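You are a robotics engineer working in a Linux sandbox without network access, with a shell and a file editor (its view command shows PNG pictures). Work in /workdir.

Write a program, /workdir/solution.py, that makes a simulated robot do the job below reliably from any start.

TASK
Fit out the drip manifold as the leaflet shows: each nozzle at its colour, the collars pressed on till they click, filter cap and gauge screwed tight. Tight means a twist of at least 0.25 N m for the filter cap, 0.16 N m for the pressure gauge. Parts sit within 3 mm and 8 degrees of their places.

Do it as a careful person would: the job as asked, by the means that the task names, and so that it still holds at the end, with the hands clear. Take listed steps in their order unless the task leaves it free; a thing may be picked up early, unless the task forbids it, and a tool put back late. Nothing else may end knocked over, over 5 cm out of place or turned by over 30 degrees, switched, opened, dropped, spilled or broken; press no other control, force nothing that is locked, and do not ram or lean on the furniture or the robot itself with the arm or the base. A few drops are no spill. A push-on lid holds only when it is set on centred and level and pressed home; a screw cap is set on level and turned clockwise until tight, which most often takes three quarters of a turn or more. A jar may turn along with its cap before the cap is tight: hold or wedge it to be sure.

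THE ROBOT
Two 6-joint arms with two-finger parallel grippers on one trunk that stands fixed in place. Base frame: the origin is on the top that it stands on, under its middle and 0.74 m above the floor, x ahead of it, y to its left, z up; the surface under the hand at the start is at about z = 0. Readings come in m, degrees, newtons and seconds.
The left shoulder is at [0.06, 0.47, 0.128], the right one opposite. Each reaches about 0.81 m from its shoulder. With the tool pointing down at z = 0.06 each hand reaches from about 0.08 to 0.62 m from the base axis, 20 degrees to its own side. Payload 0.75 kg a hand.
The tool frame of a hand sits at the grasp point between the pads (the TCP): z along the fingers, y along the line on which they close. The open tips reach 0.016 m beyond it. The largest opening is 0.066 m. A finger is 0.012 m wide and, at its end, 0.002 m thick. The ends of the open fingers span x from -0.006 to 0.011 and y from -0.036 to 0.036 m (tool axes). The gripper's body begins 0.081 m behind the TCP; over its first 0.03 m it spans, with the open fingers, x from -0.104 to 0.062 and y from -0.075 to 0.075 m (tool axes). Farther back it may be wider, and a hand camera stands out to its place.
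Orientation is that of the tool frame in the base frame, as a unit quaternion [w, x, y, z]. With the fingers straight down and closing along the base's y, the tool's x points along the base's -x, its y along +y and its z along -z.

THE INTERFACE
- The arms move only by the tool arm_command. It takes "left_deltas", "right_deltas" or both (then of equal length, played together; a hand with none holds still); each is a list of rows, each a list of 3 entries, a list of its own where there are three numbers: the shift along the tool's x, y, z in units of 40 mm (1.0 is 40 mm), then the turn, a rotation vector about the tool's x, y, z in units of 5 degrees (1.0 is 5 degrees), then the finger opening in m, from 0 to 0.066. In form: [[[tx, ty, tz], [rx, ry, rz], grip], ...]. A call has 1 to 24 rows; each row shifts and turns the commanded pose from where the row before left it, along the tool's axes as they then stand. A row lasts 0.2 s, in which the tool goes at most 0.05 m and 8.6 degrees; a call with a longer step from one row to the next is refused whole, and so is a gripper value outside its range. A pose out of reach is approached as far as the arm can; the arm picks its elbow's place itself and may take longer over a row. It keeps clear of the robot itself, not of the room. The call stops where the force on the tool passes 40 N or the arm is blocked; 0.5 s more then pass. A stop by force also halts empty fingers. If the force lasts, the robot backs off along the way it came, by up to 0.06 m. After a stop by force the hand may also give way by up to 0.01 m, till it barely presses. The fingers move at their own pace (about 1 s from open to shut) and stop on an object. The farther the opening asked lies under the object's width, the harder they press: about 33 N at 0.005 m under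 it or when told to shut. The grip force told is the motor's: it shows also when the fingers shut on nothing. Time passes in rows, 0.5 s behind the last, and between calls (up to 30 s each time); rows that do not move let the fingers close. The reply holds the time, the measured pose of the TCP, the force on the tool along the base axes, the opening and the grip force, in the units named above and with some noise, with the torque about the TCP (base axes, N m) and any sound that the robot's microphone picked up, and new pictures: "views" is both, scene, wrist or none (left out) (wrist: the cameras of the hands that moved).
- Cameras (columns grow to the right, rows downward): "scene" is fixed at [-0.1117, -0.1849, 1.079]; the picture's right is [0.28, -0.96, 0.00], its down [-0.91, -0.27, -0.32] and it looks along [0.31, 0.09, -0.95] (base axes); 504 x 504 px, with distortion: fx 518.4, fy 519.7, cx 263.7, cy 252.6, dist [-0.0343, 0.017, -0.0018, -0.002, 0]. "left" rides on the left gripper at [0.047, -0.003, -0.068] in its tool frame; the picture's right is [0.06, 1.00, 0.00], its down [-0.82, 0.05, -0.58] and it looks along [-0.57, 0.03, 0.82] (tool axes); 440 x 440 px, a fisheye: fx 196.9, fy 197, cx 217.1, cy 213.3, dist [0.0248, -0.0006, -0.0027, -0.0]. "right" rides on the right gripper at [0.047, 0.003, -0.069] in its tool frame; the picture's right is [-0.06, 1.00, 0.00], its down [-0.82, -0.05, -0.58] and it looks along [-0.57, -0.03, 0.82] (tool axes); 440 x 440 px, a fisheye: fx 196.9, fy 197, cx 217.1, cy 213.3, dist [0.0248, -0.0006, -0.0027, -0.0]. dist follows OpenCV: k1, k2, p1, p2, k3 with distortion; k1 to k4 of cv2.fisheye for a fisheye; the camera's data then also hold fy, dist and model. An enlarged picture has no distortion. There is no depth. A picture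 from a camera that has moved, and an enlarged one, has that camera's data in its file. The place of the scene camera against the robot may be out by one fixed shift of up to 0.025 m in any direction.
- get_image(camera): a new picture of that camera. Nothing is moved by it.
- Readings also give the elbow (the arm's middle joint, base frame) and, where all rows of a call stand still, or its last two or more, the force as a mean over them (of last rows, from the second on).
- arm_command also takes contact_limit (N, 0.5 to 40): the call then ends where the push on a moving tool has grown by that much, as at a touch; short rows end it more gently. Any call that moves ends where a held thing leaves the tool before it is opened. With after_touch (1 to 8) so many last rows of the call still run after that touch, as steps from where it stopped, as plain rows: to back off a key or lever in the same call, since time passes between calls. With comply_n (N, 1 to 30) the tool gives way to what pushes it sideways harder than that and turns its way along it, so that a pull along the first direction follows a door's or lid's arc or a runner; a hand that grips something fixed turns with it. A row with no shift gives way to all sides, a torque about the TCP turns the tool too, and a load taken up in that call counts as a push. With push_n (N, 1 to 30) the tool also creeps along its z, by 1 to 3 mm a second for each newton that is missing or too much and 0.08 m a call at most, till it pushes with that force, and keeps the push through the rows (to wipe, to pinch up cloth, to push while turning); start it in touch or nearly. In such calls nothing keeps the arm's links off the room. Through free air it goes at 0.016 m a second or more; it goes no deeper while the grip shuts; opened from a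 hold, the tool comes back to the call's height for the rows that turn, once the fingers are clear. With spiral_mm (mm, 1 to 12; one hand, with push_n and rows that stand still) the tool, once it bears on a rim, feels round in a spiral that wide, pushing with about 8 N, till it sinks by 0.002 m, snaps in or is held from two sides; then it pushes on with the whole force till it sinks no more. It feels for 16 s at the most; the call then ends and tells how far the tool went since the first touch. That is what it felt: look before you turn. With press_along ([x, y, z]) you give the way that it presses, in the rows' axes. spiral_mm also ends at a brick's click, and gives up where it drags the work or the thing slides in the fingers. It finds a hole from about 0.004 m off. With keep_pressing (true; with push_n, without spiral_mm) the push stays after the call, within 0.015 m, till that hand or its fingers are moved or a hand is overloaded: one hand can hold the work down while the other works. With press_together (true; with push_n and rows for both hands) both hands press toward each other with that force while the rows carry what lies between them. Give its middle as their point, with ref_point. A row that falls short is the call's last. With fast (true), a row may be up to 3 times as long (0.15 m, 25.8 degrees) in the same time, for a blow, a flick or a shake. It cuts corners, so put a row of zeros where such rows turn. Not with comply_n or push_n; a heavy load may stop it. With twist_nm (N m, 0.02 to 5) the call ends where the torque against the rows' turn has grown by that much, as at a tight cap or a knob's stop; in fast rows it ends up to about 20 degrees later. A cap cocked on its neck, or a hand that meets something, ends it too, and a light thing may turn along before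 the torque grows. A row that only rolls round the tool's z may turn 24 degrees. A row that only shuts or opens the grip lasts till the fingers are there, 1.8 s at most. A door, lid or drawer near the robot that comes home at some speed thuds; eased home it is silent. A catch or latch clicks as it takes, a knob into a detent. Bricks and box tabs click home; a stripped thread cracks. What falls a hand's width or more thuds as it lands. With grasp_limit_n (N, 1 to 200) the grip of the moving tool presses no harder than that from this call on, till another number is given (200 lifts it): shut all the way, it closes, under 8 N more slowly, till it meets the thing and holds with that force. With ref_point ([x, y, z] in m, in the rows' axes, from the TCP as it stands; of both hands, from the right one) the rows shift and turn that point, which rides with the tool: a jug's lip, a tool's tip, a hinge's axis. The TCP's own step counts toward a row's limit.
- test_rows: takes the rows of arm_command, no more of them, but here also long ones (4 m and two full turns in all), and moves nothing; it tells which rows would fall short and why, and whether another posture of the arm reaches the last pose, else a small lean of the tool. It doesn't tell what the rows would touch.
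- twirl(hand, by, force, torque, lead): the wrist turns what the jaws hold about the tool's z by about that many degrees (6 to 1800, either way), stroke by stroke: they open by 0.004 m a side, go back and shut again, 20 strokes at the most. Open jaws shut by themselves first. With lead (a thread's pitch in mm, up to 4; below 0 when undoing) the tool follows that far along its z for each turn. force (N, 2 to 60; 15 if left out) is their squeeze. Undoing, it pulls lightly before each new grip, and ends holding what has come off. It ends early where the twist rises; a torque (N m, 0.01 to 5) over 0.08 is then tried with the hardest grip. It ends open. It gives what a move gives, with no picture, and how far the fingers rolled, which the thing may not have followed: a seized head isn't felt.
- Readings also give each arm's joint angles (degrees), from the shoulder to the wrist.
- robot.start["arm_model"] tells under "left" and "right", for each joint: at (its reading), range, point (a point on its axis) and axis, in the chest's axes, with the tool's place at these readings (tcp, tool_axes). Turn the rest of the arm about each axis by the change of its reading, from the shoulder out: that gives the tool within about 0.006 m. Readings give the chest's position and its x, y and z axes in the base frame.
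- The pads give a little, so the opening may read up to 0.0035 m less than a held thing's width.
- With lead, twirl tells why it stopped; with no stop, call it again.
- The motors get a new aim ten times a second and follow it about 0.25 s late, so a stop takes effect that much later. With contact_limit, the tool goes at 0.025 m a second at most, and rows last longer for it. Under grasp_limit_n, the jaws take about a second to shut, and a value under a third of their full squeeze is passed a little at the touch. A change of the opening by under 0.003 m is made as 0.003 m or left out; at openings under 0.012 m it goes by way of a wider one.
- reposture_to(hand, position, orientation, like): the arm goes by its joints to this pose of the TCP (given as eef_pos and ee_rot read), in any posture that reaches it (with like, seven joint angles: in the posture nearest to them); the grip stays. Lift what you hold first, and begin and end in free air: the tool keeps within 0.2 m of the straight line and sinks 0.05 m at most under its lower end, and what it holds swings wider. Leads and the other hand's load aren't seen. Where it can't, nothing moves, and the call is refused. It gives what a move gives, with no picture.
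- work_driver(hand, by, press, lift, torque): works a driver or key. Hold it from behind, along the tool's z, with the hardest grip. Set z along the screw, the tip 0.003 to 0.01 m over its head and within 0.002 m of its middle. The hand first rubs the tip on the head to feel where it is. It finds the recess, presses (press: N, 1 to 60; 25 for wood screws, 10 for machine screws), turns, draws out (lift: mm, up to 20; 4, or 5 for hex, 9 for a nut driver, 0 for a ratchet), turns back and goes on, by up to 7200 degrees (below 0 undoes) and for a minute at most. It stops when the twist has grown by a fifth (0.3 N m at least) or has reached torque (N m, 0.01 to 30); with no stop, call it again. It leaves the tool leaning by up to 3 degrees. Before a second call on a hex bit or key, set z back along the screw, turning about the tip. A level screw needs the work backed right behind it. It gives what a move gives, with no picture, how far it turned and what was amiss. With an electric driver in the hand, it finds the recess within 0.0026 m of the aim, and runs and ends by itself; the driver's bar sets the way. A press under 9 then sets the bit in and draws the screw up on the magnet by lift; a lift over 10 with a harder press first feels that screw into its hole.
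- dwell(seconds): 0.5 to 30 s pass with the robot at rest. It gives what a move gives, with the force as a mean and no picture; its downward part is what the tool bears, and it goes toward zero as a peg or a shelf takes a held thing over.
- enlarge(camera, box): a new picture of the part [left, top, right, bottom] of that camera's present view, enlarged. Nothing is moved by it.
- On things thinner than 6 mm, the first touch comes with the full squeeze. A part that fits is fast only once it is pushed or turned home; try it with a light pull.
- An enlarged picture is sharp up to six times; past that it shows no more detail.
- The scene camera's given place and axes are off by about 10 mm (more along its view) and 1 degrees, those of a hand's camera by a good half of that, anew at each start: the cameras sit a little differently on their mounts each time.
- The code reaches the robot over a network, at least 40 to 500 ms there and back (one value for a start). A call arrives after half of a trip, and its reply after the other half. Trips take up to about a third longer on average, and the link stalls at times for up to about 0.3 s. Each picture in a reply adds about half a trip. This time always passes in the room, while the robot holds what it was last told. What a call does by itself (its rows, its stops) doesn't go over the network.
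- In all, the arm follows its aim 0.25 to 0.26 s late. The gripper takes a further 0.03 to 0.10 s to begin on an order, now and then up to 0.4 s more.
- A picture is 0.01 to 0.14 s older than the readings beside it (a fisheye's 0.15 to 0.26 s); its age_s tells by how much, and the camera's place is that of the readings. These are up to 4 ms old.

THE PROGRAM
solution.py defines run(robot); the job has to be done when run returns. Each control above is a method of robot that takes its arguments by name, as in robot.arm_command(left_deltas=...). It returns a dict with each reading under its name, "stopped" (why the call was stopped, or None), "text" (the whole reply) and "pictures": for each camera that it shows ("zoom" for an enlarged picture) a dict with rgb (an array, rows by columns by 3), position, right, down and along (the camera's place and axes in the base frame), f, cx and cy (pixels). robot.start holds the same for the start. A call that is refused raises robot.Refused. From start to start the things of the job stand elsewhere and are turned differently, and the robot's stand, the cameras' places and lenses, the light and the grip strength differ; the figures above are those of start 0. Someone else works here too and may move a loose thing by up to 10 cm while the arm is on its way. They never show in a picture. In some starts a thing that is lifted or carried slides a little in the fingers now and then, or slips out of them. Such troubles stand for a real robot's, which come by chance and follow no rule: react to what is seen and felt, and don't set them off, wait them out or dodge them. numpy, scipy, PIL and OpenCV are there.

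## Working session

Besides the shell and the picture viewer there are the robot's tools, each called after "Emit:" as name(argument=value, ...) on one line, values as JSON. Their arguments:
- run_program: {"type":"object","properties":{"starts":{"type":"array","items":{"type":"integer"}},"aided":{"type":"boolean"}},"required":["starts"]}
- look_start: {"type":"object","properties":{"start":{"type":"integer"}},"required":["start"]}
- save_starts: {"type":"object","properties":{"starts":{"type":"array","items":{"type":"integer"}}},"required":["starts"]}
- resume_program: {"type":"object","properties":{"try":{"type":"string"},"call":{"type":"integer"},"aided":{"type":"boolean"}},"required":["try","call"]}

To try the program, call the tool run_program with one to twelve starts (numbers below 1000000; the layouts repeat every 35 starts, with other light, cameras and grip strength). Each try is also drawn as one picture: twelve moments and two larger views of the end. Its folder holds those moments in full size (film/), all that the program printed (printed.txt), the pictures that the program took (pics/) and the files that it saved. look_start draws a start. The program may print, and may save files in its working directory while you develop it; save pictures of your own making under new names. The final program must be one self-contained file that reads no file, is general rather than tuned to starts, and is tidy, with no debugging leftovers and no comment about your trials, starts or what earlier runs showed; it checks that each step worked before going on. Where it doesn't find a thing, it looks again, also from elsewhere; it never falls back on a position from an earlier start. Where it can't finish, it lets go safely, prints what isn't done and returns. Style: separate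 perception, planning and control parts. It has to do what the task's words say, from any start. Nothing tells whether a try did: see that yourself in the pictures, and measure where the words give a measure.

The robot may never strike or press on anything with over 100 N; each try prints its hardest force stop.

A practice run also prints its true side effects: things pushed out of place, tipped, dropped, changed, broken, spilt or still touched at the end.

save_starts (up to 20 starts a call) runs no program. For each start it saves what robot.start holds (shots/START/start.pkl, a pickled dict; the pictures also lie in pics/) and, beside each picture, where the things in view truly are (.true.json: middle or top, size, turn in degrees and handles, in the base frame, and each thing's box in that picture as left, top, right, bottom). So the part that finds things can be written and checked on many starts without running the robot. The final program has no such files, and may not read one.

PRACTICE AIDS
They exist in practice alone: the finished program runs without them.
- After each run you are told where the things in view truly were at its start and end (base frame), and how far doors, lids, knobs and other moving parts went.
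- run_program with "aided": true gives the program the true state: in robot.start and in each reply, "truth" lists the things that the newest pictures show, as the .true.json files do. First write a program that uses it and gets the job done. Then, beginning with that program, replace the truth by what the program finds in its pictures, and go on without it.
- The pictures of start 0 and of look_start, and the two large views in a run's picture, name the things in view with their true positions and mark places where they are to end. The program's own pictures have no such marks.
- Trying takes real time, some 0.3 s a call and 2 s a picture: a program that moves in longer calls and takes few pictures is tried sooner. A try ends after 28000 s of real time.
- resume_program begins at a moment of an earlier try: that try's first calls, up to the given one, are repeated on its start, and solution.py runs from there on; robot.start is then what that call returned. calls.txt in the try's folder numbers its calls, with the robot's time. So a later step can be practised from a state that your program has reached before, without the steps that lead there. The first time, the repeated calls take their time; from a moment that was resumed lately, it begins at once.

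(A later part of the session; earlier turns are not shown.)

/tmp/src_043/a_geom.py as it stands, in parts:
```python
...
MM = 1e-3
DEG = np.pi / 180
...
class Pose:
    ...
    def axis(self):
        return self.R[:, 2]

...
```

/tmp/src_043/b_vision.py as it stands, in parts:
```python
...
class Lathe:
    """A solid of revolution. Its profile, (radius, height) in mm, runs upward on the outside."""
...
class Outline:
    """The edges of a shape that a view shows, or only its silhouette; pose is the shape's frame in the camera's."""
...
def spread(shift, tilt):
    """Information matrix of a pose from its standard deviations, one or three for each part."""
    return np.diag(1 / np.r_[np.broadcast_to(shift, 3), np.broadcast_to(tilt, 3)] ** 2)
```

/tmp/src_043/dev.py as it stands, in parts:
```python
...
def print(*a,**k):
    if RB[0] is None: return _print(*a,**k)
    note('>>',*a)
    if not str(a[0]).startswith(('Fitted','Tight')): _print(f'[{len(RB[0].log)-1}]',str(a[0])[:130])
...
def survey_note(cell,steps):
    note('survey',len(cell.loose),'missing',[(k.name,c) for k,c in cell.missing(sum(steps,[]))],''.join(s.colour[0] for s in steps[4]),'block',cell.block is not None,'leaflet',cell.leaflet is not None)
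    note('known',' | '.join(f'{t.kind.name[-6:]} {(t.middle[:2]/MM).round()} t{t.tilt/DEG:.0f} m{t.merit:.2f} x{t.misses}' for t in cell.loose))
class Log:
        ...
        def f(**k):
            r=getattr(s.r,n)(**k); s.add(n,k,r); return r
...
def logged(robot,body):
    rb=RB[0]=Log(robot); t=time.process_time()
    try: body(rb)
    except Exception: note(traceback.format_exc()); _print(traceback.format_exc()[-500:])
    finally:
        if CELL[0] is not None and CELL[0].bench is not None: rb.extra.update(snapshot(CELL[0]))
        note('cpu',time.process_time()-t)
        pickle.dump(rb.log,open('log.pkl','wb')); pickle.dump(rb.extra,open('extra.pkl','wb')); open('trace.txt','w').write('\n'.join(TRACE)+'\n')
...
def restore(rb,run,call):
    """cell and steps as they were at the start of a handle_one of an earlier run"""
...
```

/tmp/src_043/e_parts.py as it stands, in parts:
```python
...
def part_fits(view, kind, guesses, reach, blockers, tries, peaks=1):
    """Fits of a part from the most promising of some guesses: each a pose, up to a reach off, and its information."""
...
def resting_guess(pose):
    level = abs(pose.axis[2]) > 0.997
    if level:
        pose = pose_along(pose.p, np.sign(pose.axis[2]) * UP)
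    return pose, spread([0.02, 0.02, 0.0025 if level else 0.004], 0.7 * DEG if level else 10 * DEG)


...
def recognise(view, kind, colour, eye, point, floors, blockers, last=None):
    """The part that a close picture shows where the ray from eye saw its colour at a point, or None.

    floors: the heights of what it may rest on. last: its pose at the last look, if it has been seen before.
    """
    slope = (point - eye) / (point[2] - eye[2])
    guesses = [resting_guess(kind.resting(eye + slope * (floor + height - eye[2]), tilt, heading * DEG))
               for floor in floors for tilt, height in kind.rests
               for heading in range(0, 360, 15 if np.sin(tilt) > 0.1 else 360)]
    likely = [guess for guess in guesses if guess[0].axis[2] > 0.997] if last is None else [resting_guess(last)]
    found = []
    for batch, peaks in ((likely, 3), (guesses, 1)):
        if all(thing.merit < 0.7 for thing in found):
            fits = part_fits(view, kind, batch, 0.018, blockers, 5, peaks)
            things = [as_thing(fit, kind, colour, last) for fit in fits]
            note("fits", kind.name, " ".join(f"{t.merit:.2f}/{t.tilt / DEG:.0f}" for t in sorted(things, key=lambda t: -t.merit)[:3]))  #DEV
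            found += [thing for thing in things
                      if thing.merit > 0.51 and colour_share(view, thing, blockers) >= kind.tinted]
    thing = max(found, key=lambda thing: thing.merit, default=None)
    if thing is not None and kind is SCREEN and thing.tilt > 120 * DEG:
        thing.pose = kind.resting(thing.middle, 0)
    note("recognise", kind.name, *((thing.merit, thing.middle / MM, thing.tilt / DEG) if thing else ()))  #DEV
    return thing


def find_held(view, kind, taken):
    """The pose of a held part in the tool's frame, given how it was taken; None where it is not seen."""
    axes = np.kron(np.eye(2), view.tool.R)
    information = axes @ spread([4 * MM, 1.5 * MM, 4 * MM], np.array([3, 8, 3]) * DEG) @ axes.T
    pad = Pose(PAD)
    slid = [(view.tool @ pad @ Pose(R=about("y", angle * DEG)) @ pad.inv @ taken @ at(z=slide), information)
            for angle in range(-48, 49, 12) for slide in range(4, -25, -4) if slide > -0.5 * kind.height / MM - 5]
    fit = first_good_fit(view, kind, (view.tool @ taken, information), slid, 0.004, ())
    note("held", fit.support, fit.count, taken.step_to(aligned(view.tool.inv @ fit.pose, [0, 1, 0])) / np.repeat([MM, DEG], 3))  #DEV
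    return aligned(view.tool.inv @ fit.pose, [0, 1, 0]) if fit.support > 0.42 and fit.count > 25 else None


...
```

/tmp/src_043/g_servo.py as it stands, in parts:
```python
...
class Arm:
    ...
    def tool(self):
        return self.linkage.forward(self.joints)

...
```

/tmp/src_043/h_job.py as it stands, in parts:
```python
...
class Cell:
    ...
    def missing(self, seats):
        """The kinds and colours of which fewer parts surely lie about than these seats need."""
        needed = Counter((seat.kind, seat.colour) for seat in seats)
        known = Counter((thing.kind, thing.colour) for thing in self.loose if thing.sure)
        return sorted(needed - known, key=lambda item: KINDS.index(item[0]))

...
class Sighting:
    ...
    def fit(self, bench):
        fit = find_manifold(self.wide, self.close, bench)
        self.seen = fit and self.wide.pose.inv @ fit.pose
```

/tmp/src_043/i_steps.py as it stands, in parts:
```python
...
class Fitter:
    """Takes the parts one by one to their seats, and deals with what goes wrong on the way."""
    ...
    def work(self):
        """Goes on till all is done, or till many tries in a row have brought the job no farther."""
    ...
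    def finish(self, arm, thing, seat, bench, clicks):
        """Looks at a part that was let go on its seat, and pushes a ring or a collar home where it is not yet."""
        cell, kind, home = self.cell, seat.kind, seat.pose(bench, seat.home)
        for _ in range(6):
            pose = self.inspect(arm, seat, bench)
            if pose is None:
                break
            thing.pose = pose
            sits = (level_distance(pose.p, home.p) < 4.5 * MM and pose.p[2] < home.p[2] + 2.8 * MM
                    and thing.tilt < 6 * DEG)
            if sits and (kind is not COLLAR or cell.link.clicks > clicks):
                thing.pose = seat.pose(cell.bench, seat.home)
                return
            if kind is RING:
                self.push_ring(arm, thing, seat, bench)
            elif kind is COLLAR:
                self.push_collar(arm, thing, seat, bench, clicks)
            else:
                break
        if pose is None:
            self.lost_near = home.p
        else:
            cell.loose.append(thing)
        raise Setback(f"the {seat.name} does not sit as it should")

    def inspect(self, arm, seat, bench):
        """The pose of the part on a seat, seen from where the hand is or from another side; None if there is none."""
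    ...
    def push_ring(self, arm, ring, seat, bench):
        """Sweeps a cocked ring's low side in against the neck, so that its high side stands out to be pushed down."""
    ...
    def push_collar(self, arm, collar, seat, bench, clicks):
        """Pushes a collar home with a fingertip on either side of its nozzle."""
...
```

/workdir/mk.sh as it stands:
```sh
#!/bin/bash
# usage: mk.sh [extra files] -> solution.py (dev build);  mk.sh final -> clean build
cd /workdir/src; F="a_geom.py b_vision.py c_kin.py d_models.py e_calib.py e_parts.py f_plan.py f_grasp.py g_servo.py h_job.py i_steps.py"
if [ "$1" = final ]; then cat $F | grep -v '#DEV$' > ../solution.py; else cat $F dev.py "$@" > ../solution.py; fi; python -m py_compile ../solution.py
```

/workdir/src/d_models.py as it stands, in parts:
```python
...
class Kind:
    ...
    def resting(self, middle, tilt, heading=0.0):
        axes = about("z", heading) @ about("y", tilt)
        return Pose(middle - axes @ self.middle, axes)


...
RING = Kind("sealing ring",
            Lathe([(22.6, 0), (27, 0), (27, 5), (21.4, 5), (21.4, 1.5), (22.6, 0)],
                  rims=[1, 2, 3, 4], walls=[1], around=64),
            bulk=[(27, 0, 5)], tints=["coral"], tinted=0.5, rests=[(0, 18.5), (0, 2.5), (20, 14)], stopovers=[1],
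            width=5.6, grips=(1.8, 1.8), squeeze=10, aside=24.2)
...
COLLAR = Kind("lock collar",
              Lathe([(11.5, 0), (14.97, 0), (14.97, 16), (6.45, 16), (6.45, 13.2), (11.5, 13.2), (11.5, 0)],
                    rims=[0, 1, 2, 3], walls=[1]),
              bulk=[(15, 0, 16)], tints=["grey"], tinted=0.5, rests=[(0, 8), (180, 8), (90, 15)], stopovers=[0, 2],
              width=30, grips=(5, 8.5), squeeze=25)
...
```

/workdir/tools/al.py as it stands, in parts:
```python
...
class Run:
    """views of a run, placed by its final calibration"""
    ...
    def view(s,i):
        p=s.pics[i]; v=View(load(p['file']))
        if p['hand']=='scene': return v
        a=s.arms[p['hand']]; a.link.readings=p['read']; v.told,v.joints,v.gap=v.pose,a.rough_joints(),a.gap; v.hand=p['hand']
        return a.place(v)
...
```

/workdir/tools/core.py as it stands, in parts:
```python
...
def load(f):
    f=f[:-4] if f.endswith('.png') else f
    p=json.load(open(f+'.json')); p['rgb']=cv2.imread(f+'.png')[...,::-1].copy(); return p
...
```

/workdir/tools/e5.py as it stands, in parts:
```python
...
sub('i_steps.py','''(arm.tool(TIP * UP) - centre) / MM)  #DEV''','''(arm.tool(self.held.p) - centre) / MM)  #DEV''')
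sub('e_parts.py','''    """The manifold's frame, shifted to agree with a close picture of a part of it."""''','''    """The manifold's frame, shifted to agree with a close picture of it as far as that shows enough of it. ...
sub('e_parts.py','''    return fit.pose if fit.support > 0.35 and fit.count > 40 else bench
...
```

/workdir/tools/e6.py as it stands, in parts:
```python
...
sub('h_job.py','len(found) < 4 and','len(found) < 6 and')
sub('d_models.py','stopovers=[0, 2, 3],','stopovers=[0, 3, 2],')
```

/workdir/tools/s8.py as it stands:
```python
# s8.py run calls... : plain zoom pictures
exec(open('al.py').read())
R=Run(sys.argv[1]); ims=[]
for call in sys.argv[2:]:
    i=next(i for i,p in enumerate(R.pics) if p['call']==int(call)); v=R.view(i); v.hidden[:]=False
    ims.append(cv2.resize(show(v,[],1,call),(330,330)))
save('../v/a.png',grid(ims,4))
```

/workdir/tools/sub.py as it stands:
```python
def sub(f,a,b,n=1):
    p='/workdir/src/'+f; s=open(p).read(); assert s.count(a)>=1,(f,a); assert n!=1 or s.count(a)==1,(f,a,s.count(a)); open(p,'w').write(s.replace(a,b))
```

```bash
cd /workdir && awk -F'[][]' '$2>=85 && $2<=200' runs/043_start29/trace.txt | grep -v "fits\|recognise.*[a-z]$" | cut -c1-260 | head -50
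```

```text
[87] block 0.23 200 [554.83 -31.93   0.13]
[88] recognise filter screen 0.74 [451.81 -16.95  30.46] 0.59
[89] recognise pressure gauge 0.65 [465.61 233.65  16.99] 0.23
[91] block 0.32 165 [545.95 152.33   0.02]
[92] recognise sealing ring 0.70 [361.06 353.11  15.93] 0.21
[93] recognise filter cap 0.97 [241.09 367.24  23.98] 0.40
[93] survey 16 missing [] grrygy block True leaflet True
[93] known nozzle [ 221. -248.] t0 m0.82 x0 | nozzle [ 355. -310.] t0 m0.84 x0 | nozzle [ 393. -426.] t0 m0.87 x0 | collar [ 446. -139.] t0 m0.76 x0 | collar [ 438. -228.] t0 m0.84 x0 | collar [ 475. -438.] t0 m0.89 x0 | collar [ 419. -329.] t0 m0.88 x0 | coll
[93] == filter screen left [451.81 -16.95  30.46] 0.59 lean 24.00
[95] recognise filter screen 0.67 [452.12 -19.27  30.4 ] 0.17
[100] pick miss [ 0.31 -0.65  0.58] [ 48.  43.  59.  10.  56. 155.]
[102] gap 29.80 15.1
[105] held 0.72 69 [-3.98 -0.01 -0.48  0.08 -3.82  0.04]
[105] bench 0.84 146 [-0.83  0.51  0.03]
[116] sink 40.3(0.4,2) 37.1(1.1,1) 36.0(1.3,3) 36.0(2.1,5) o35.7(1.4,2) o34.8(0.8,2) o34.7(0.4,-0) o34.9(1.8,3) 34.8(2.4,6)
[119] held 0.63 69 [ 0.27 -0.06 -0.56 -0.06  0.1  -0.03]
[119] bench 0.71 178 [-1.54  1.01 -0.82]
[132] sink 43.7(1.0,2) 39.6(0.9,0) 36.8(0.4,2) 36.6(1.7,4) 36.5(1.8,5) o36.4(1.0,6) o36.0(1.4,2) o35.7(1.5,6) o34.9(2.9,6) 34.7(2.6,5)
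[135] held 0.61 69 [ 1.25  0.2   0.37 -0.21  1.41 -0.11]
[135] bench 0.71 154 [-1.21  1.39 -0.45]
[147] sink 40.0(0.5,2) 36.6(0.4,1) 36.1(1.4,6) o35.9(1.5,2) o35.7(0.8,1) o35.7(0.9,2) o35.1(1.9,3)
[148] >> Trying again: the filter screen does not go on
[151] held 0.65 69 [ 2.1   0.13  0.41 -0.14  2.13 -0.07]
[161] sink 3.9(1.2,2) 1.4(1.2,0) 1.0(1.1,4) 1.0(1.1,4) 0.9(1.5,2)
[164] == filter screen left [164.76 125.3   31.94] 1.07 lean 0.00
[166] recognise filter screen 0.71 [162.67 133.61  31.02] 0.18
[166] >> Trying again: a filter screen lies otherwise than it seemed to
[167] == filter screen left [162.67 133.61  31.02] 0.18 lean 0.00
[169] recognise filter screen 0.65 [162.6  133.92  31.09] 0.19
[174] pick miss [-0.28  0.62  0.83] [ 73.   7. 113.   0.  60.  23.]
[176] gap 29.80 14.9
[179] held 0.76 147 [-0.07  0.01  0.42  0.11  0.22 -0.  ]
[179] bench 0.84 411 [ 0.19  1.54 -0.16]
[195] sink 38.7(0.5,-1) 35.1(0.2,0) 31.2(1.2,-2) 25.2(1.1,-2) 18.6(0.4,0) 12.4(0.8,-1) 6.8(0.6,-0) 1.7(0.4,-1) -0.3(0.5,-0)
[198] on seat 0.68 141 [ 0.21  0.11 -0.2   0.11  0.3   0.  ]
[198] >> Fitted: filter screen
[198] == sealing ring left [361.06 353.11  15.93] 0.21 lean 0.00
[200] recognise sealing ring 0.67 [362.3  353.06  15.55] 2.48
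```

```bash
cd /workdir && awk -F'[][]' '($2>=830 && $2<=903) || ($2>=1335 && $2<=1600) || $2>=2066 && $2<=2125' runs/043_start28/trace.txt | grep -v "fits\|recognise lock collar$\|press\|force on the tool" | cut -c1-170; cd tools; python s8.py 043_start28 $(grep "held \|on seat\|recognise lock collar 0" ../runs/043_start28/trace.txt | awk -F'[][]' '($2>=880 && $2<=925) || ($2>=1028&&$2<=1040) || ($2>=1895&&$2<=1941) {print $2}' | uniq | head -10) 2069 2072
```

```text
[835] recognise lock collar 0.69 [167.35  -4.04   7.29] 179.80
[872] known collar [168.  -5.] t0 m1.00 x2
[872] == lock collar at outlet 6 right [167.92  -5.32   8.15] 0.44 lean 0.00
[877] recognise lock collar 0.66 [167.55  -6.09   7.28] 0.14
[881] pick miss [-0.07  0.62 -1.09] [77. 32. 84. -0. 64. -3.]
[883] gap 28.20 23.8
[886] held 0.67 111 [ 0.08 -0.56 -0.05 -0.21  0.08 -0.  ]
[886] bench 0.44 225 [ 0.07 -0.01  0.13]
[900] sink 33.2(1.2,-1) 29.4(0.6,-1) 26.3(0.5,0) 22.4(0.4,-1) 16.1(1.1,-1) 10.2(0.9,3) 9.8(1.1,12) o9.8(1.2,3) o9.9(1.2,3) o9.9(1.2,2) o9.9(1.2,3)
[903] on seat 0.76 105 [ 0.94  0.59 11.61 -0.16  0.27 -0.  ]
[1335] >> Trying again: the lock collar at outlet 6 does not sit as it should
[1336] == lock collar at outlet 6 right [ 312.53 -201.68   84.97] 0.38 lean 0.00
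[1338] recognise lock collar 0.82 [ 312.9  -201.54   85.13] 0.13
[1344] pick miss [ 0.16 -1.23 -0.07] [ 47.   7. 107.   0.  66. -33.]
[1346] gap 28.20 25.4
[1349] held 0.66 83 [ -4.42  -0.16   5.67  -0.43 -25.32  -0.09]
[1351] held 0.68 83 [-0.23 -0.13  0.21  0.38 -0.57  0.18]
[1351] bench 0.46 91 [-0.52  0.17  0.43]
[1364] sink 32.6(0.3,-1) 29.4(0.3,0) 26.5(0.9,1) 23.2(0.6,1) 19.0(0.8,2) 18.8(0.9,11) o18.8(0.9,5) o18.9(1.0,3) o18.7(0.9,7) o18.6(0.8,5)
[1367] held 0.66 83 [-0.05 -0.11 -0.41  0.41 -0.62  0.2 ]
[1367] bench 0.58 124 [0.26 0.7  0.2 ]
[1379] sink 32.7(0.6,-1) 29.9(0.4,-0) 26.2(0.1,-1) 23.6(0.3,0) 19.6(0.8,6) 19.5(0.8,10) o19.5(0.7,7) o19.6(0.6,5) o19.6(0.5,4) o19.6(0.6,5)
[1382] held 0.68 83 [-0.12 -0.02  0.21  0.09 -0.14  0.04]
[1382] bench 0.64 123 [0.67 0.19 0.49]
[1396] sink 33.5(0.3,2) 30.1(0.2,2) 25.6(0.3,0) 21.6(0.6,1) 19.4(0.8,12) 19.5(0.8,13) o19.3(0.5,8) o19.3(0.3,6) o19.2(0.5,6) o19.3(0.3,8)
[1397] >> Trying again: the lock collar at outlet 6 does not go on
[1400] held 0.62 83 [ 0.04 -0.15 -0.03  0.3   0.21  0.15]
[1405] sink 7.0(0.5,1) 3.6(0.3,1) -0.5(0.2,3)
[1408] == lock collar at outlet 6 right [ 372.34 -326.56    7.46] 0.24 lean 0.00
[1410] recognise lock collar 0.62 [ 368.37 -326.25    8.49] 179.78
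[1410] >> Trying again: a lock collar lies otherwise than it seemed to
[1411] == None right [ 368.37 -326.25    8.49] 179.78 lean 144.00
[1413] recognise lock collar 0.59 [ 368.55 -326.35    8.38] 0.27
[1413] >> Trying again: a lock collar lies otherwise than it seemed to
[1419] recognise lock collar 0.66 [ 367.27 -327.03    9.44] 0.30
[1422] recognise lock collar 0.69 [ 367.33 -325.92    8.61] 0.28
[1426] recognise lock collar 0.69 [ 369.9  -326.3     9.18] 0.23
[1456] recognise lock collar 0.70 [ 368.44 -325.64    7.8 ] 0.21
[1478] recognise lock collar 0.71 [ 368.8  -327.85    7.79] 179.79
[1488] recognise lock collar 0.60 [ 369.63 -326.83    8.3 ] 179.85
[1495] recognise lock collar 0.66 [ 369.82 -326.89    8.07] 0.22
[1550] known collar [ 369. -326.] t0 m1.00 x2
[1550] == lock collar at outlet 6 right [ 368.55 -326.35    8.38] 0.27 lean 0.00
[1554] recognise lock collar 0.67 [ 368.57 -326.52    8.33] 0.21
[1558] pick miss [0.27 0.58 0.14] [ 25.  11. 119.  -0.  50.   5.]
[1560] gap 28.80 25.3
[1563] held 0.69 83 [ -4.45  -0.34   5.89  -0.04 -26.03  -0.01]
[1565] held 0.68 83 [ 0.   -0.11 -0.14  0.38 -0.22  0.19]
[1565] bench 0.36 102 [ 0.61 -0.73  0.27]
[1578] sink 33.0(0.8,1) 28.7(0.7,0) 25.7(1.1,-1) 21.6(0.3,1) 19.5(1.5,9) 19.1(1.9,9) o19.0(1.3,6) o19.0(1.1,6) o19.0(1.0,6) o19.0(0.7,3)
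[1581] held 0.64 83 [-0.39 -0.13  0.28  0.4   1.17  0.2 ]
[1581] bench 0.40 119 [-0.1  -0.57  0.47]
[1592] sink 32.7(0.3,1) 28.7(0.5,2) 25.0(0.5,1) 18.2(0.7,3) 18.1(0.9,12) o18.1(0.8,7) o18.1(1.1,8) o18.1(1.0,7) o18.1(0.8,8)
[1596] held 0.61 83 [ 0.   -0.09  0.16  0.32  0.36  0.15]
[1596] bench 0.58 123 [ 0.76 -0.04  0.44]
[2069] >> Trying again: the lock collar at outlet 6 does not sit as it should
[2070] == lock collar at outlet 6 right [ 312.96 -201.92   85.05] 0.61 lean 0.00
[2072] >> Trying again: a lock collar is no longer where it was
[2123] recognise lock collar 0.76 [172.93  -5.32   8.45] 0.16
[2123] known collar [173.  -5.] t0 m0.76 x0
[2123] == lock collar at outlet 6 right [172.93  -5.32   8.45] 0.16 lean 0.00
[2125] recognise lock collar 0.85 [172.71  -4.22   7.76] 0.30Traceback (most recent call last):
  File "/workdir/tools/s8.py", line 5, in <module>
    i=next(i for i,p in enumerate(R.pics) if p['call']==int(call)); v=R.view(i); v.hidden[:]=False
StopIteration
```

View /workdir/v/a.png

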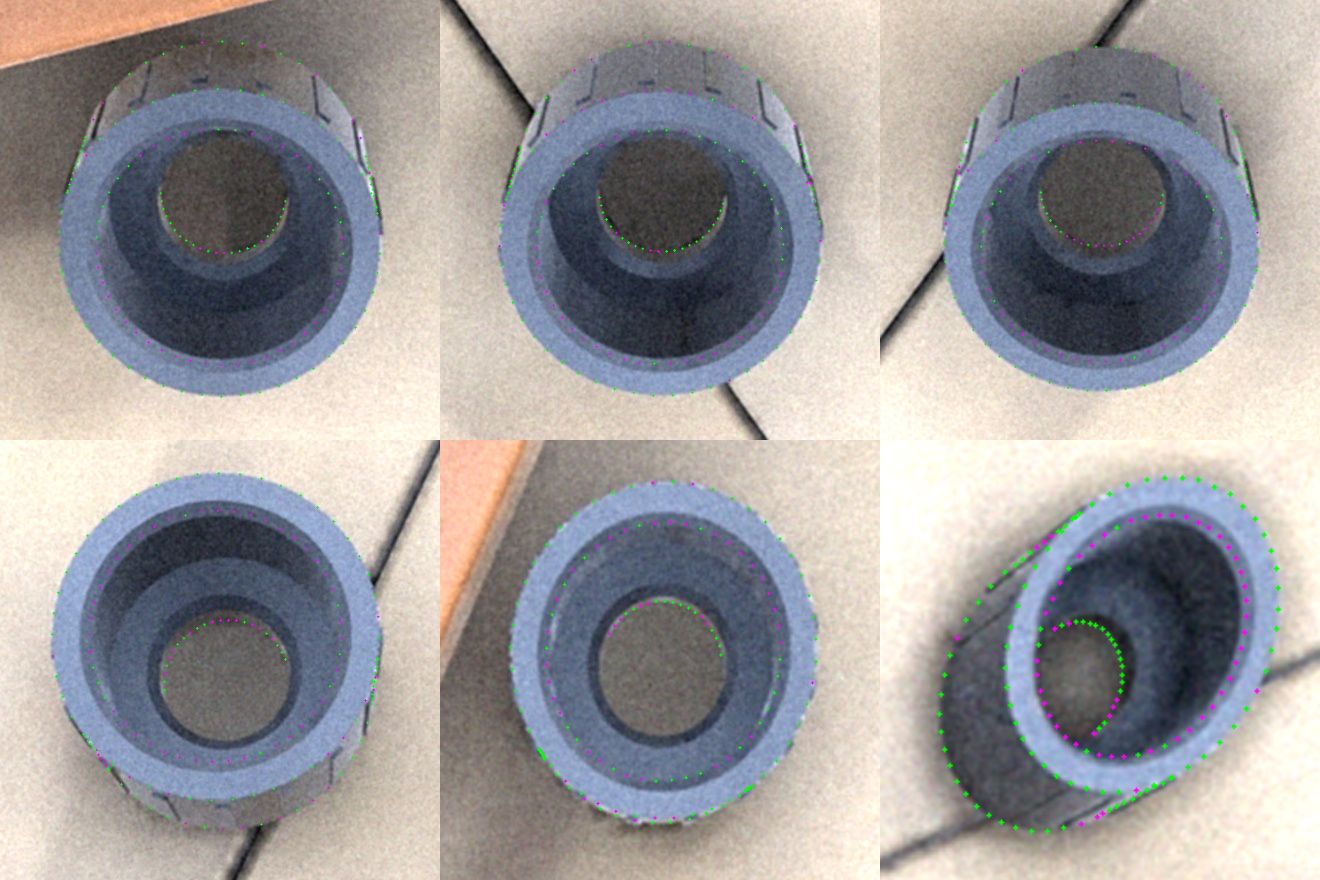

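```bash
cd /workdir && ls runs/043_start28/pics/*.png | wc -l; ls runs/043_start28/film; python - <<'EOF'
import pickle
L=pickle.load(open('/workdir/runs/043_start28/log.pkl','rb'))
n=0
for j,(a,k,d) in enumerate(L):
    n+=len(d['pictures'])
    if j in(900,1400,2072,2150): print(j,n)
    if j>2060 and j<2126 and d.get('truth'):
        t=[(x['centre'],x['tilt']) for x in d['truth'] if x['name']=='lock collar' and (abs(x['centre'][0]-.31)>.01 or x['centre'][2]>.076)]
        if t: print(j,a,t)
    if d.get('heard'): print(j,'heard',d['heard']) if j>1900 else 0
EOF
```

```text
448
00_0s.png
01_72s.png
02_229s.png
03_450s.png
04_865s.png
05_1186s.png
06_1801s.png
07_2462s.png
08_3029s.png
09_3542s.png
10_4357s.png
11_5030s.png
900 239
1400 267
2061 arm_command [([0.311, -0.205, 0.085], 180)]
2062 arm_command [([0.311, -0.205, 0.085], 180)]
2063 arm_command [([0.311, -0.205, 0.085], 180)]
2064 arm_command [([0.311, -0.205, 0.085], 180)]
2065 arm_command [([0.311, -0.205, 0.085], 180)]
2066 arm_command [([0.311, -0.206, 0.085], 180)]
2067 arm_command [([0.311, -0.206, 0.085], 180)]
2068 arm_command [([0.311, -0.204, 0.131], 178)]
2069 arm_command [([0.311, -0.204, 0.131], 178)]
2070 arm_command [([0.311, -0.204, 0.161], 178)]
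2071 arm_command [([0.312, -0.206, 0.113], 178)]
2072 405
2072 enlarge [([0.312, -0.206, 0.113], 178)]
2073 arm_command [([0.311, -0.206, 0.141], 179)]
2074 arm_command [([0.345, -0.177, 0.14], 165)]
2075 get_image [([0.346, -0.177, 0.139], 166)]
2076 enlarge [([0.346, -0.177, 0.14], 166)]
2077 enlarge [([0.346, -0.177, 0.139], 166)]
2078 enlarge [([0.346, -0.177, 0.14], 166)]
2079 enlarge [([0.346, -0.177, 0.14], 166)]
2080 enlarge [([0.346, -0.177, 0.14], 166)]
2081 enlarge [([0.346, -0.177, 0.14], 166)]
2082 enlarge [([0.346, -0.177, 0.14], 166)]
2083 enlarge [([0.346, -0.177, 0.14], 166)]
2084 enlarge [([0.346, -0.177, 0.14], 166)]
2085 arm_command [([0.265, -0.096, 0.14], 166)]
2086 get_image [([0.265, -0.096, 0.14], 166)]
2087 enlarge [([0.265, -0.096, 0.14], 166)]
2088 enlarge [([0.265, -0.096, 0.14], 166)]
2089 enlarge [([0.266, -0.096, 0.139], 166)]
2090 enlarge [([0.265, -0.096, 0.139], 166)]
2091 enlarge [([0.265, -0.097, 0.139], 166)]
2092 enlarge [([0.265, -0.096, 0.139], 166)]
2093 enlarge [([0.265, -0.096, 0.139], 166)]
2094 enlarge [([0.265, -0.096, 0.139], 166)]
2095 enlarge [([0.265, -0.097, 0.139], 166)]
2096 enlarge [([0.266, -0.096, 0.139], 166)]
2097 arm_command [([0.416, -0.249, 0.138], 166)]
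2098 get_image [([0.416, -0.249, 0.138], 166)]
2099 enlarge [([0.416, -0.249, 0.138], 166)]
2100 enlarge [([0.416, -0.25, 0.138], 166)]
2101 enlarge [([0.416, -0.25, 0.138], 166)]
2102 enlarge [([0.416, -0.25, 0.138], 166)]
2103 enlarge [([0.416, -0.25, 0.138], 166)]
2104 enlarge [([0.415, -0.25, 0.139], 166)]
2105 enlarge [([0.416, -0.25, 0.139], 166)]
2106 enlarge [([0.416, -0.25, 0.139], 166)]
2107 enlarge [([0.416, -0.25, 0.139], 166)]
2108 enlarge [([0.416, -0.25, 0.139], 166)]
2109 arm_command [([0.17, -0.121, 0.199], 166)]
2110 get_image [([0.17, -0.121, 0.199], 166)]
2111 enlarge [([0.2, -0.126, 0.178], 159)]
2112 enlarge [([0.172, -0.006, 0.008], 0)]
2113 arm_command [([0.172, -0.006, 0.008], 0)]
2114 get_image [([0.172, -0.006, 0.008], 0)]
2115 arm_command [([0.172, -0.006, 0.008], 0)]
2116 get_image [([0.172, -0.006, 0.008], 0)]
2117 arm_command [([0.172, -0.006, 0.008], 0)]
2118 arm_command [([0.172, -0.006, 0.008], 0)]
2119 get_image [([0.172, -0.006, 0.008], 0)]
2120 arm_command [([0.172, -0.006, 0.008], 0)]
2121 arm_command [([0.172, -0.006, 0.008], 0)]
2122 get_image [([0.172, -0.006, 0.008], 0)]
2123 enlarge [([0.172, -0.006, 0.008], 0)]
2124 arm_command [([0.172, -0.006, 0.008], 0)]
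2125 enlarge [([0.172, -0.006, 0.008], 0)]
2146 heard snap
2150 448
```

View /workdir/runs/043_start28/film.png

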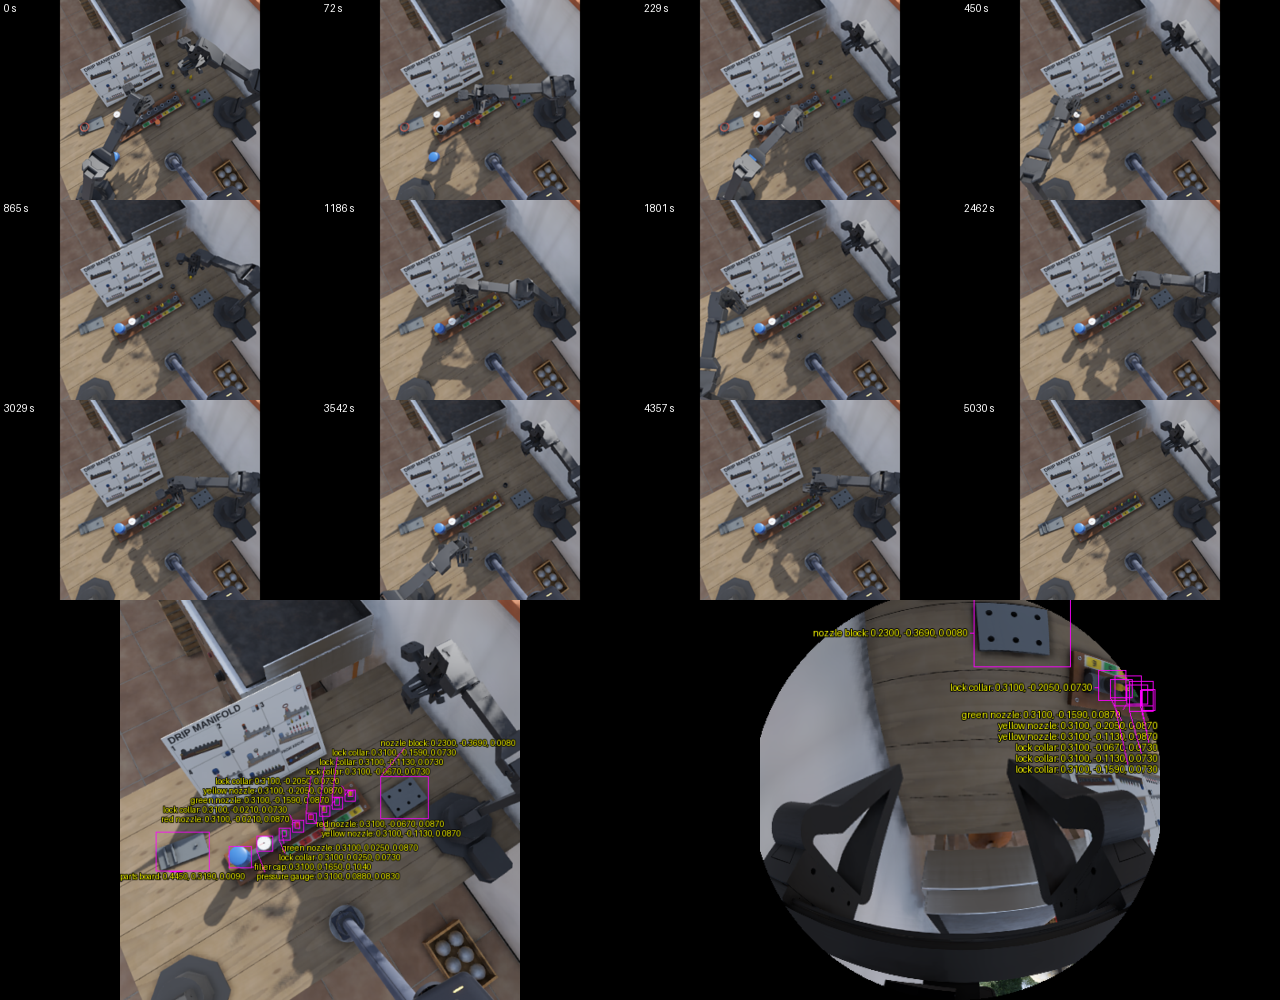

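```bash
cd /workdir/tools && cat > /tmp/ed5.py <<'EOF'
exec(open('/workdir/tools/sub.py').read())
sub('d_models.py','''              Lathe([(11.5, 0), (14.97, 0), (14.97, 16), (6.45, 16), (6.45, 13.2), (11.5, 13.2), (11.5, 0)],
                    rims=[0, 1, 2, 3], walls=[1]),''','''              Lathe([(12.42, 0), (14.97, 0), (14.97, 16), (6.45, 16), (6.45, 14.4), (7.7, 13.2), (11.3, 13.2),
                     (11.3, 1.2), (12.42, 0)], rims=[0, 1, 2, 3], walls=[1]),''')
sub('e_parts.py','''    likely = [guess for guess in guesses if guess[0].axis[2] > 0.997] if last is None else [resting_guess(last)]
''','''    likely = [guess for guess in guesses if abs(guess[0].axis[2]) > 0.997] + ([resting_guess(last)] if last else [])
''')
sub('e_parts.py','''    for batch, peaks in ((likely, 3), (guesses, 1)):''','''    for batch, tries, peaks in ((likely, 7, 3), (guesses, 5, 1)):''')
sub('e_parts.py','''0.018, blockers, 5, peaks)''','''0.018, blockers, tries, peaks)''')
EOF
python /tmp/ed5.py; cat > s10.py <<'EOF'
# s10.py run lo hi : support of the upright and inverted collar at each accepted collar sighting
exec(open('al.py').read()); import re
note=lambda *a:None
for run in sys.argv[1:]:
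    R=Run(run); out=[]
    for l in open(R.dir+'/trace.txt'):
        m=re.match(r'\[(\d+)\] recognise lock collar ([\d.]+) \[(.*)\] ([\d.]+)',l)
        if not m: continue
        call=int(m[1]); point=np.array(m[3].split(),float)*MM; i=next(i for i,p in enumerate(R.pics) if p['call']==call); v=R.view(i)
        t=min((t for t in R.pics[i]['truth'] if t['name']=='lock collar'),key=lambda t:np.linalg.norm(t['centre']-point))
        s=[max(f.support for f in part_fits(v,COLLAR,[resting_guess(COLLAR.resting(point,a))],.018,(),3,3)) for a in(0,np.pi)]
        out.append((t['tilt'],call,s))
    for tilt in(0,180): print(run,tilt,' '.join(f'{c}:{s[0]:.2f}/{s[1]:.2f}' for t,c,s in out if abs(t-tilt)<10))
EOF
python s10.py 043_start28 043_start24 043_start29; python s8.py 043_start29 95 105 119 151 166 179
```

```text
Traceback (most recent call last):
  File "/workdir/tools/s10.py", line 10, in <module>
    t=min((t for t in R.pics[i]['truth'] if t['name']=='lock collar'),key=lambda t:np.linalg.norm(t['centre']-point))
ValueError: min() iterable argument is empty
```

View /workdir/v/a.png

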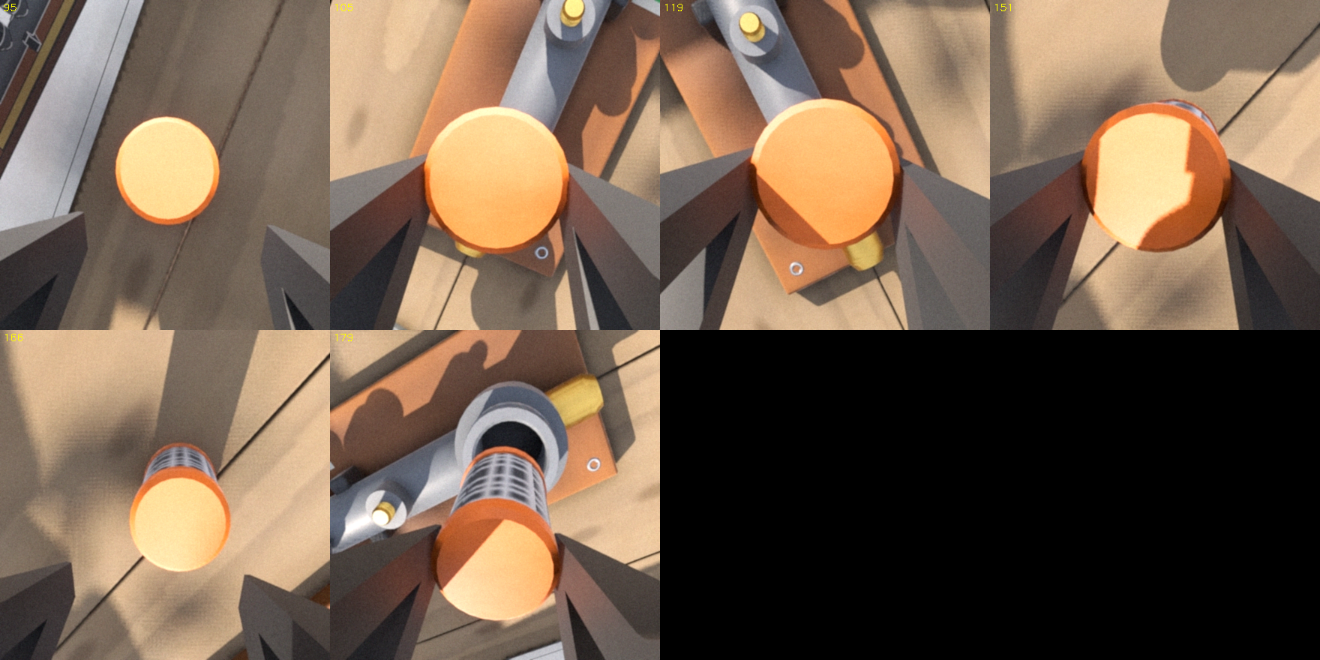

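```bash
cd /workdir/tools && sed -i "s/t=min((t for t in R.pics\[i\]\['truth'\] if t\['name'\]=='lock collar'),key=lambda t:np.linalg.norm(t\['centre'\]-point))/t=min((t for t in R.pics[i]['truth'] if t['name']=='lock collar'),key=lambda t:np.linalg.norm(t['centre']-point),default={'tilt':180 if point[0]<.2 else 0})/" s10.py && python s10.py 043_start28 043_start24 043_start29; python - <<'EOF'
import pickle
L=pickle.load(open('/workdir/runs/043_start29/log.pkl','rb'))
for j in list(range(100,152,2))+[160,161,162,163,166]:
    t=[(x['centre'],x['tilt']) for x in L[j][2].get('truth') or [] if x['name']=='filter screen']; print(j,L[j][0][:7],t,end=' | ')
EOF
grep -h "== filter screen" ../runs/0[2-4]*/trace.txt | awk '{print $NF}' | sort | uniq -c; grep -h "== .* nozzle" ../runs/0[2-4]*/trace.txt | awk '{print ($(NF-2)>20?"lying":"up"), $NF}' | sort | uniq -c
```

```text
043_start28 0 71:0.89/0.52 72:0.81/0.45 73:0.88/0.54 74:0.81/0.46 75:0.92/0.54 78:0.80/0.53 413:0.90/0.56 449:0.82/0.56 463:0.61/0.83 465:0.69/0.86 615:0.90/0.50 644:0.88/0.55 677:0.78/0.49 704:0.82/0.47 2123:0.77/0.47 2125:0.87/0.54
043_start28 180 541:0.68/0.86 612:0.66/0.88 734:0.67/0.84 738:0.80/0.84 748:0.64/0.84 768:0.67/0.82 785:0.73/0.89 821:0.63/0.77 835:0.67/0.88 877:0.64/0.81 1031:0.69/0.83 1181:0.74/0.81 1338:0.70/0.84 1410:0.60/0.79 1413:0.56/0.78 1419:0.74/0.80 1422:0.68/0.84 1426:0.75/0.84 1456:0.68/0.82 1478:0.71/0.84 1488:0.37/0.86 1495:0.69/0.85 1554:0.67/0.79 1741:0.64/0.81 1897:0.65/0.80
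043_start24 0 70:0.82/0.47 72:0.86/0.52 73:0.93/0.51 74:0.78/0.36 75:0.91/0.55 79:0.84/0.42 447:0.87/0.47 474:0.83/0.46 504:0.89/0.51 536:0.88/0.49 563:0.83/0.49 592:0.92/0.50
043_start24 180 
043_start29 0 68:0.76/0.50 69:0.86/0.44 70:0.95/0.59 71:0.93/0.56 72:0.94/0.56 79:0.91/0.57 507:0.93/0.54 536:0.87/0.52 566:0.80/0.44 598:0.90/0.52 627:0.89/0.54 653:0.88/0.50
043_start29 180 
100 arm_com [([0.455, -0.026, 0.031], 0)] | 102 arm_com [([0.455, -0.027, 0.031], 0)] | 104 arm_com [([0.31, 0.114, 0.15], 0)] | 106 arm_com [([0.31, 0.113, 0.131], 4)] | 108 arm_com [([0.31, 0.113, 0.127], 3)] | 110 arm_com [([0.31, 0.113, 0.122], 3)] | 112 arm_com [([0.31, 0.113, 0.122], 4)] | 114 arm_com [([0.31, 0.113, 0.122], 7)] | 116 arm_com [([0.311, 0.112, 0.122], 8)] | 118 arm_com [([0.306, 0.111, 0.152], 6)] | 120 arm_com [([0.307, 0.112, 0.133], 6)] | 122 arm_com [([0.307, 0.113, 0.133], 6)] | 124 arm_com [([0.308, 0.113, 0.125], 6)] | 126 arm_com [([0.307, 0.112, 0.122], 5)] | 128 arm_com [([0.308, 0.113, 0.122], 6)] | 130 arm_com [([0.308, 0.113, 0.122], 8)] | 132 arm_com [([0.309, 0.114, 0.121], 11)] | 134 arm_com [([0.306, 0.114, 0.153], 9)] | 136 arm_com [([0.307, 0.114, 0.131], 7)] | 138 arm_com [([0.305, 0.116, 0.132], 8)] | 140 arm_com [([0.306, 0.115, 0.132], 7)] | 142 arm_com [([0.305, 0.116, 0.123], 7)] | 144 arm_com [([0.306, 0.115, 0.122], 8)] | 146 arm_com [([0.305, 0.115, 0.123], 10)] | 148 arm_com [([0.305, 0.115, 0.153], 11)] | 150 arm_com [([0.17, 0.122, 0.059], 11)] | 160 arm_com [([0.167, 0.124, 0.033], 9)] | 161 arm_com [([0.167, 0.124, 0.033], 9)] | 162 arm_com [([0.166, 0.129, 0.031], 0)] | 163 arm_com [([0.166, 0.129, 0.031], 0)] | 166 enlarge [([0.166, 0.129, 0.031], 0)] |      27 0.00
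      1 24.00
      2 lying 48.00
      7 lying 60.00
      5 lying 72.00
      2 lying 84.00
     65 up 0.00
     32 up 12.00
     18 up 24.00
      1 up 36.00
```

```bash
cd /workdir/tools && cat > /tmp/ed6.py <<'EOF'
exec(open('/workdir/tools/sub.py').read())
sub('e_parts.py','''    """The pose of a held part in the tool's frame, given how it was taken; None where it is not seen."""
    axes = np.kron(np.eye(2), view.tool.R)
    information = axes @ spread([4 * MM, 1.5 * MM, 4 * MM], np.array([3, 8, 3]) * DEG) @ axes.T
''','''    """The pose of a held part in the tool's frame, given how it was taken; None where it is not seen.

    A part that shows only its end tells little of its tilt, so that is left nearly as it was.
    """
    heights = Outline(view, kind.shape, view.pose.inv @ view.tool @ taken).points[:, 2]
    end_on = len(heights) > 0 and np.ptp(heights) < kind.height / 3
    axes, tilts = np.kron(np.eye(2), view.tool.R), np.array([0.3] * 3 if end_on else [3, 8, 3]) * DEG
    information = axes @ spread([4 * MM, 1.5 * MM, 4 * MM], tilts) @ axes.T
''')
sub('e_parts.py','''    note("held", fit.support''','''    note("held" + "*" * int(end_on), fit.support''')
sub('i_steps.py','''        for _ in range(6):
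            pose = self.inspect(arm, seat, bench)''','''        for pushes_left in range({RING: 5, COLLAR: 3}.get(kind, 0), -1, -1):
            pose = self.inspect(arm, seat, bench)''')
sub('i_steps.py','''            if kind is RING:
                self.push_ring(arm, thing, seat, bench)
            elif kind is COLLAR:
                self.push_collar(arm, thing, seat, bench, clicks)
            else:
                break
''','''            if pushes_left and kind is RING:
                self.push_ring(arm, thing, seat, bench)
            elif pushes_left:
                self.push_collar(arm, thing, seat, bench, clicks)
''')
sub('dev.py',"""    note('survey',len(cell.loose),'missing',[(k.name,c) for k,c in cell.missing(sum(steps,[]))]""","""    note('survey',len(cell.loose),'missing',[(k.name,c) for k,c in cell.missing([s for s in sum(steps,[]) if s.thing is None])]""")
EOF
python /tmp/ed6.py; cd ..; ./mk.sh; cat src/x_t.py; grep -h "^\[[0-9]*\] held" runs/043_start2[469]/trace.txt | awk '{printf "%s/%s ",$3,$4}'; echo; grep -h "on seat" runs/043_start2[469]/trace.txt | awk '{printf "%s/%s ",$4,$5}'; echo; grep -h "\] bench" runs/043_start2[469]/trace.txt | awk '{printf "%s/%s ",$3,$4}'; echo;  grep -h "calibrated\|leaflet 0\|survey\|cpu" runs/043_start2*/trace.txt | cut -c1-150; for s in 24 26 28 29; do grep "\] block" runs/043_start$s/trace.txt | awk '{printf "%s %s %s| ",$3,$5,$6}'; echo; done; python -c "
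import pickle
print(list(pickle.load(open('/workdir/runs/043_start28/extra.pkl','rb'))['states']))
print(list(pickle.load(open('/workdir/runs/043_start29/extra.pkl','rb'))['states']))"
```

```text
def body(rb):
    c,steps=restore(rb,'038_start18',388); F=Fitter(c,steps)
    for _ in range(4):
        if F.next_seats()[0].kind is COLLAR: break
        try: F.handle_one(F.next_seats())
        except Setback as e: print('Trying again',e); F.recover()
def run(robot): logged(robot,body)
0.87/148 0.64/108 0.83/96 0.58/117 0.62/116 0.87/88 0.84/88 0.86/101 0.91/76 0.85/99 0.90/96 0.91/114 0.87/119 0.90/121 0.81/116 0.86/120 0.89/117 0.81/150 0.63/106 0.91/97 0.67/111 0.79/95 0.84/107 0.82/103 0.80/102 0.87/84 0.82/106 0.87/111 0.83/113 0.84/113 0.77/114 0.86/118 0.74/119 0.72/69 0.63/69 0.61/69 0.65/69 0.76/147 0.56/113 0.72/94 0.58/114 0.62/124 0.92/96 0.85/95 0.87/96 0.81/95 0.85/81 0.82/79 0.88/111 0.83/112 0.80/111 0.89/112 0.85/122 0.83/117 
0.65/139 0.80/94 0.79/100 0.61/151 0.87/151 0.92/160 0.81/150 0.87/120 0.80/132 0.87/150 0.80/100 0.87/99 0.86/101 0.82/97 0.82/101 0.85/102 0.73/143 0.70/104 0.80/121 0.65/153 0.92/156 0.78/150 0.83/151 0.76/151 0.88/120 0.80/151 0.91/112 0.82/112 0.84/111 0.85/105 0.77/97 0.78/100 0.86/99 0.68/100 0.68/141 0.67/106 0.55/97 0.76/102 0.55/152 0.81/151 0.85/151 0.85/151 0.88/151 0.88/157 0.78/156 0.86/112 0.82/110 0.82/89 0.82/100 0.83/101 0.88/100 
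0.82/231 0.75/184 0.57/64 0.72/84 0.75/406 0.64/374 0.77/463 0.75/408 0.77/465 0.66/273 0.67/224 0.61/246 0.63/306 0.63/283 0.61/236 0.64/161 0.90/305 0.71/160 0.87/232 0.52/47 0.70/483 0.73/535 0.71/363 0.76/590 0.59/291 0.66/353 0.68/215 0.53/264 0.61/259 0.54/248 0.60/196 0.57/170 0.84/146 0.71/178 0.71/154 0.84/411 0.77/196 0.76/286 0.48/54 0.74/122 0.74/459 0.66/367 0.61/307 0.61/362 0.76/354 0.66/215 0.63/194 0.51/251 0.60/248 0.67/259 0.62/214 0.64/134 
[59] calibrated [309.08 -91.08   0.  ] 18 1.31 [0.84, 0.89]
[59] leaflet 0.82 1526 [175.87 119.47   0.42]
[93] survey 16 missing [] grrygy block True leaflet True
[618] cpu 72.03
[59] calibrated [311.12 -85.27   0.  ] 18 1.16 [0.84, 0.82]
[59] leaflet 0.81 1565 [171.62  96.21   1.13]
[101] survey 16 missing [] grrygy block True leaflet True
[620] cpu 76.68
[59] calibrated [310.89 -86.84   0.  ] 18 1.36 [0.83, 0.76]
[59] leaflet 0.82 1486 [189.39  64.84  -0.06]
[99] survey 16 missing [] grrygy block True leaflet True
[872] survey 1 missing [('sealing ring', None), ('filter cap', None), ('filter screen', None), ('nozzle', 'green'), ('nozzle', 'red'), ('nozzle', 'yel
[1550] survey 1 missing [('sealing ring', None), ('filter cap', None), ('filter screen', None), ('nozzle', 'green'), ('nozzle', 'red'), ('nozzle', 'ye
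[2123] survey 1 missing [('sealing ring', None), ('filter cap', None), ('filter screen', None), ('nozzle', 'green'), ('nozzle', 'red'), ('nozzle', 'ye
[2152] cpu 499.05
[54] calibrated [ 309.53 -133.79    0.  ] 16 1.50 [0.81, 0.87]
[54] leaflet 0.70 1380 [185.32 109.49   0.36]
[93] survey 16 missing [] grrygy block True leaflet True
[683] cpu 84.56
0.35 [ 319.04| 0.54 [ 318.36| 0.47 [ 319.93| 0.33 [ 319.81| 0.00 [209.57 144.69| 0.22 [546.98 19.33| 0.31 [524.58 183.05| 
0.34 [ 324.22| 0.41 [ 324.97| 0.37 [ 325.98| 0.33 [ 324.79| 0.00 [177.22 126.79| 0.22 [541.54 -2.24| 0.00 [627.3 273.54| 0.00 [109.37 325.46| 
0.31 [ 233.2| 0.27 [534.79 -16.12| 0.14 [ 302.95| 0.46 [ 235.29| 0.00 [180.33 129.4| 0.05 [408.86 149.| 0.00 [253.17 534.54| 0.11 [303.07 170.84| 0.09 [313.13 14.85| 
0.20 [ 244.14| 0.24 [ 238.26| 0.35 [ 259.95| 0.57 [ 261.06| 0.00 [194.05 96.87| 0.23 [554.83 -31.93| 0.32 [545.95 152.33| 
[59, 126, 150, 207, 259, 286, 323, 346, 367, 387, 411, 447, 460, 539, 610, 613, 642, 674, 702, 732, 735, 1029, 1179, 1336, 1408, 1411, 1414, 1739, 1895, 2070, 2073]
[54, 164, 167, 198, 242, 297, 374, 395, 419, 441, 463, 484, 505, 534, 563, 596, 625, 651]
```

```bash
cd /workdir && cat > src/x_t.py <<'EOF'
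def body(rb):
    c,steps=restore(rb,'043_start28',732); F=Fitter(c,steps); c.loose=[]; F.lost_near=np.array([.17,0,0])
    F.work()
def run(robot): logged(robot,body)
EOF
./mk.sh x_t.py
```

```text
(no output)
```

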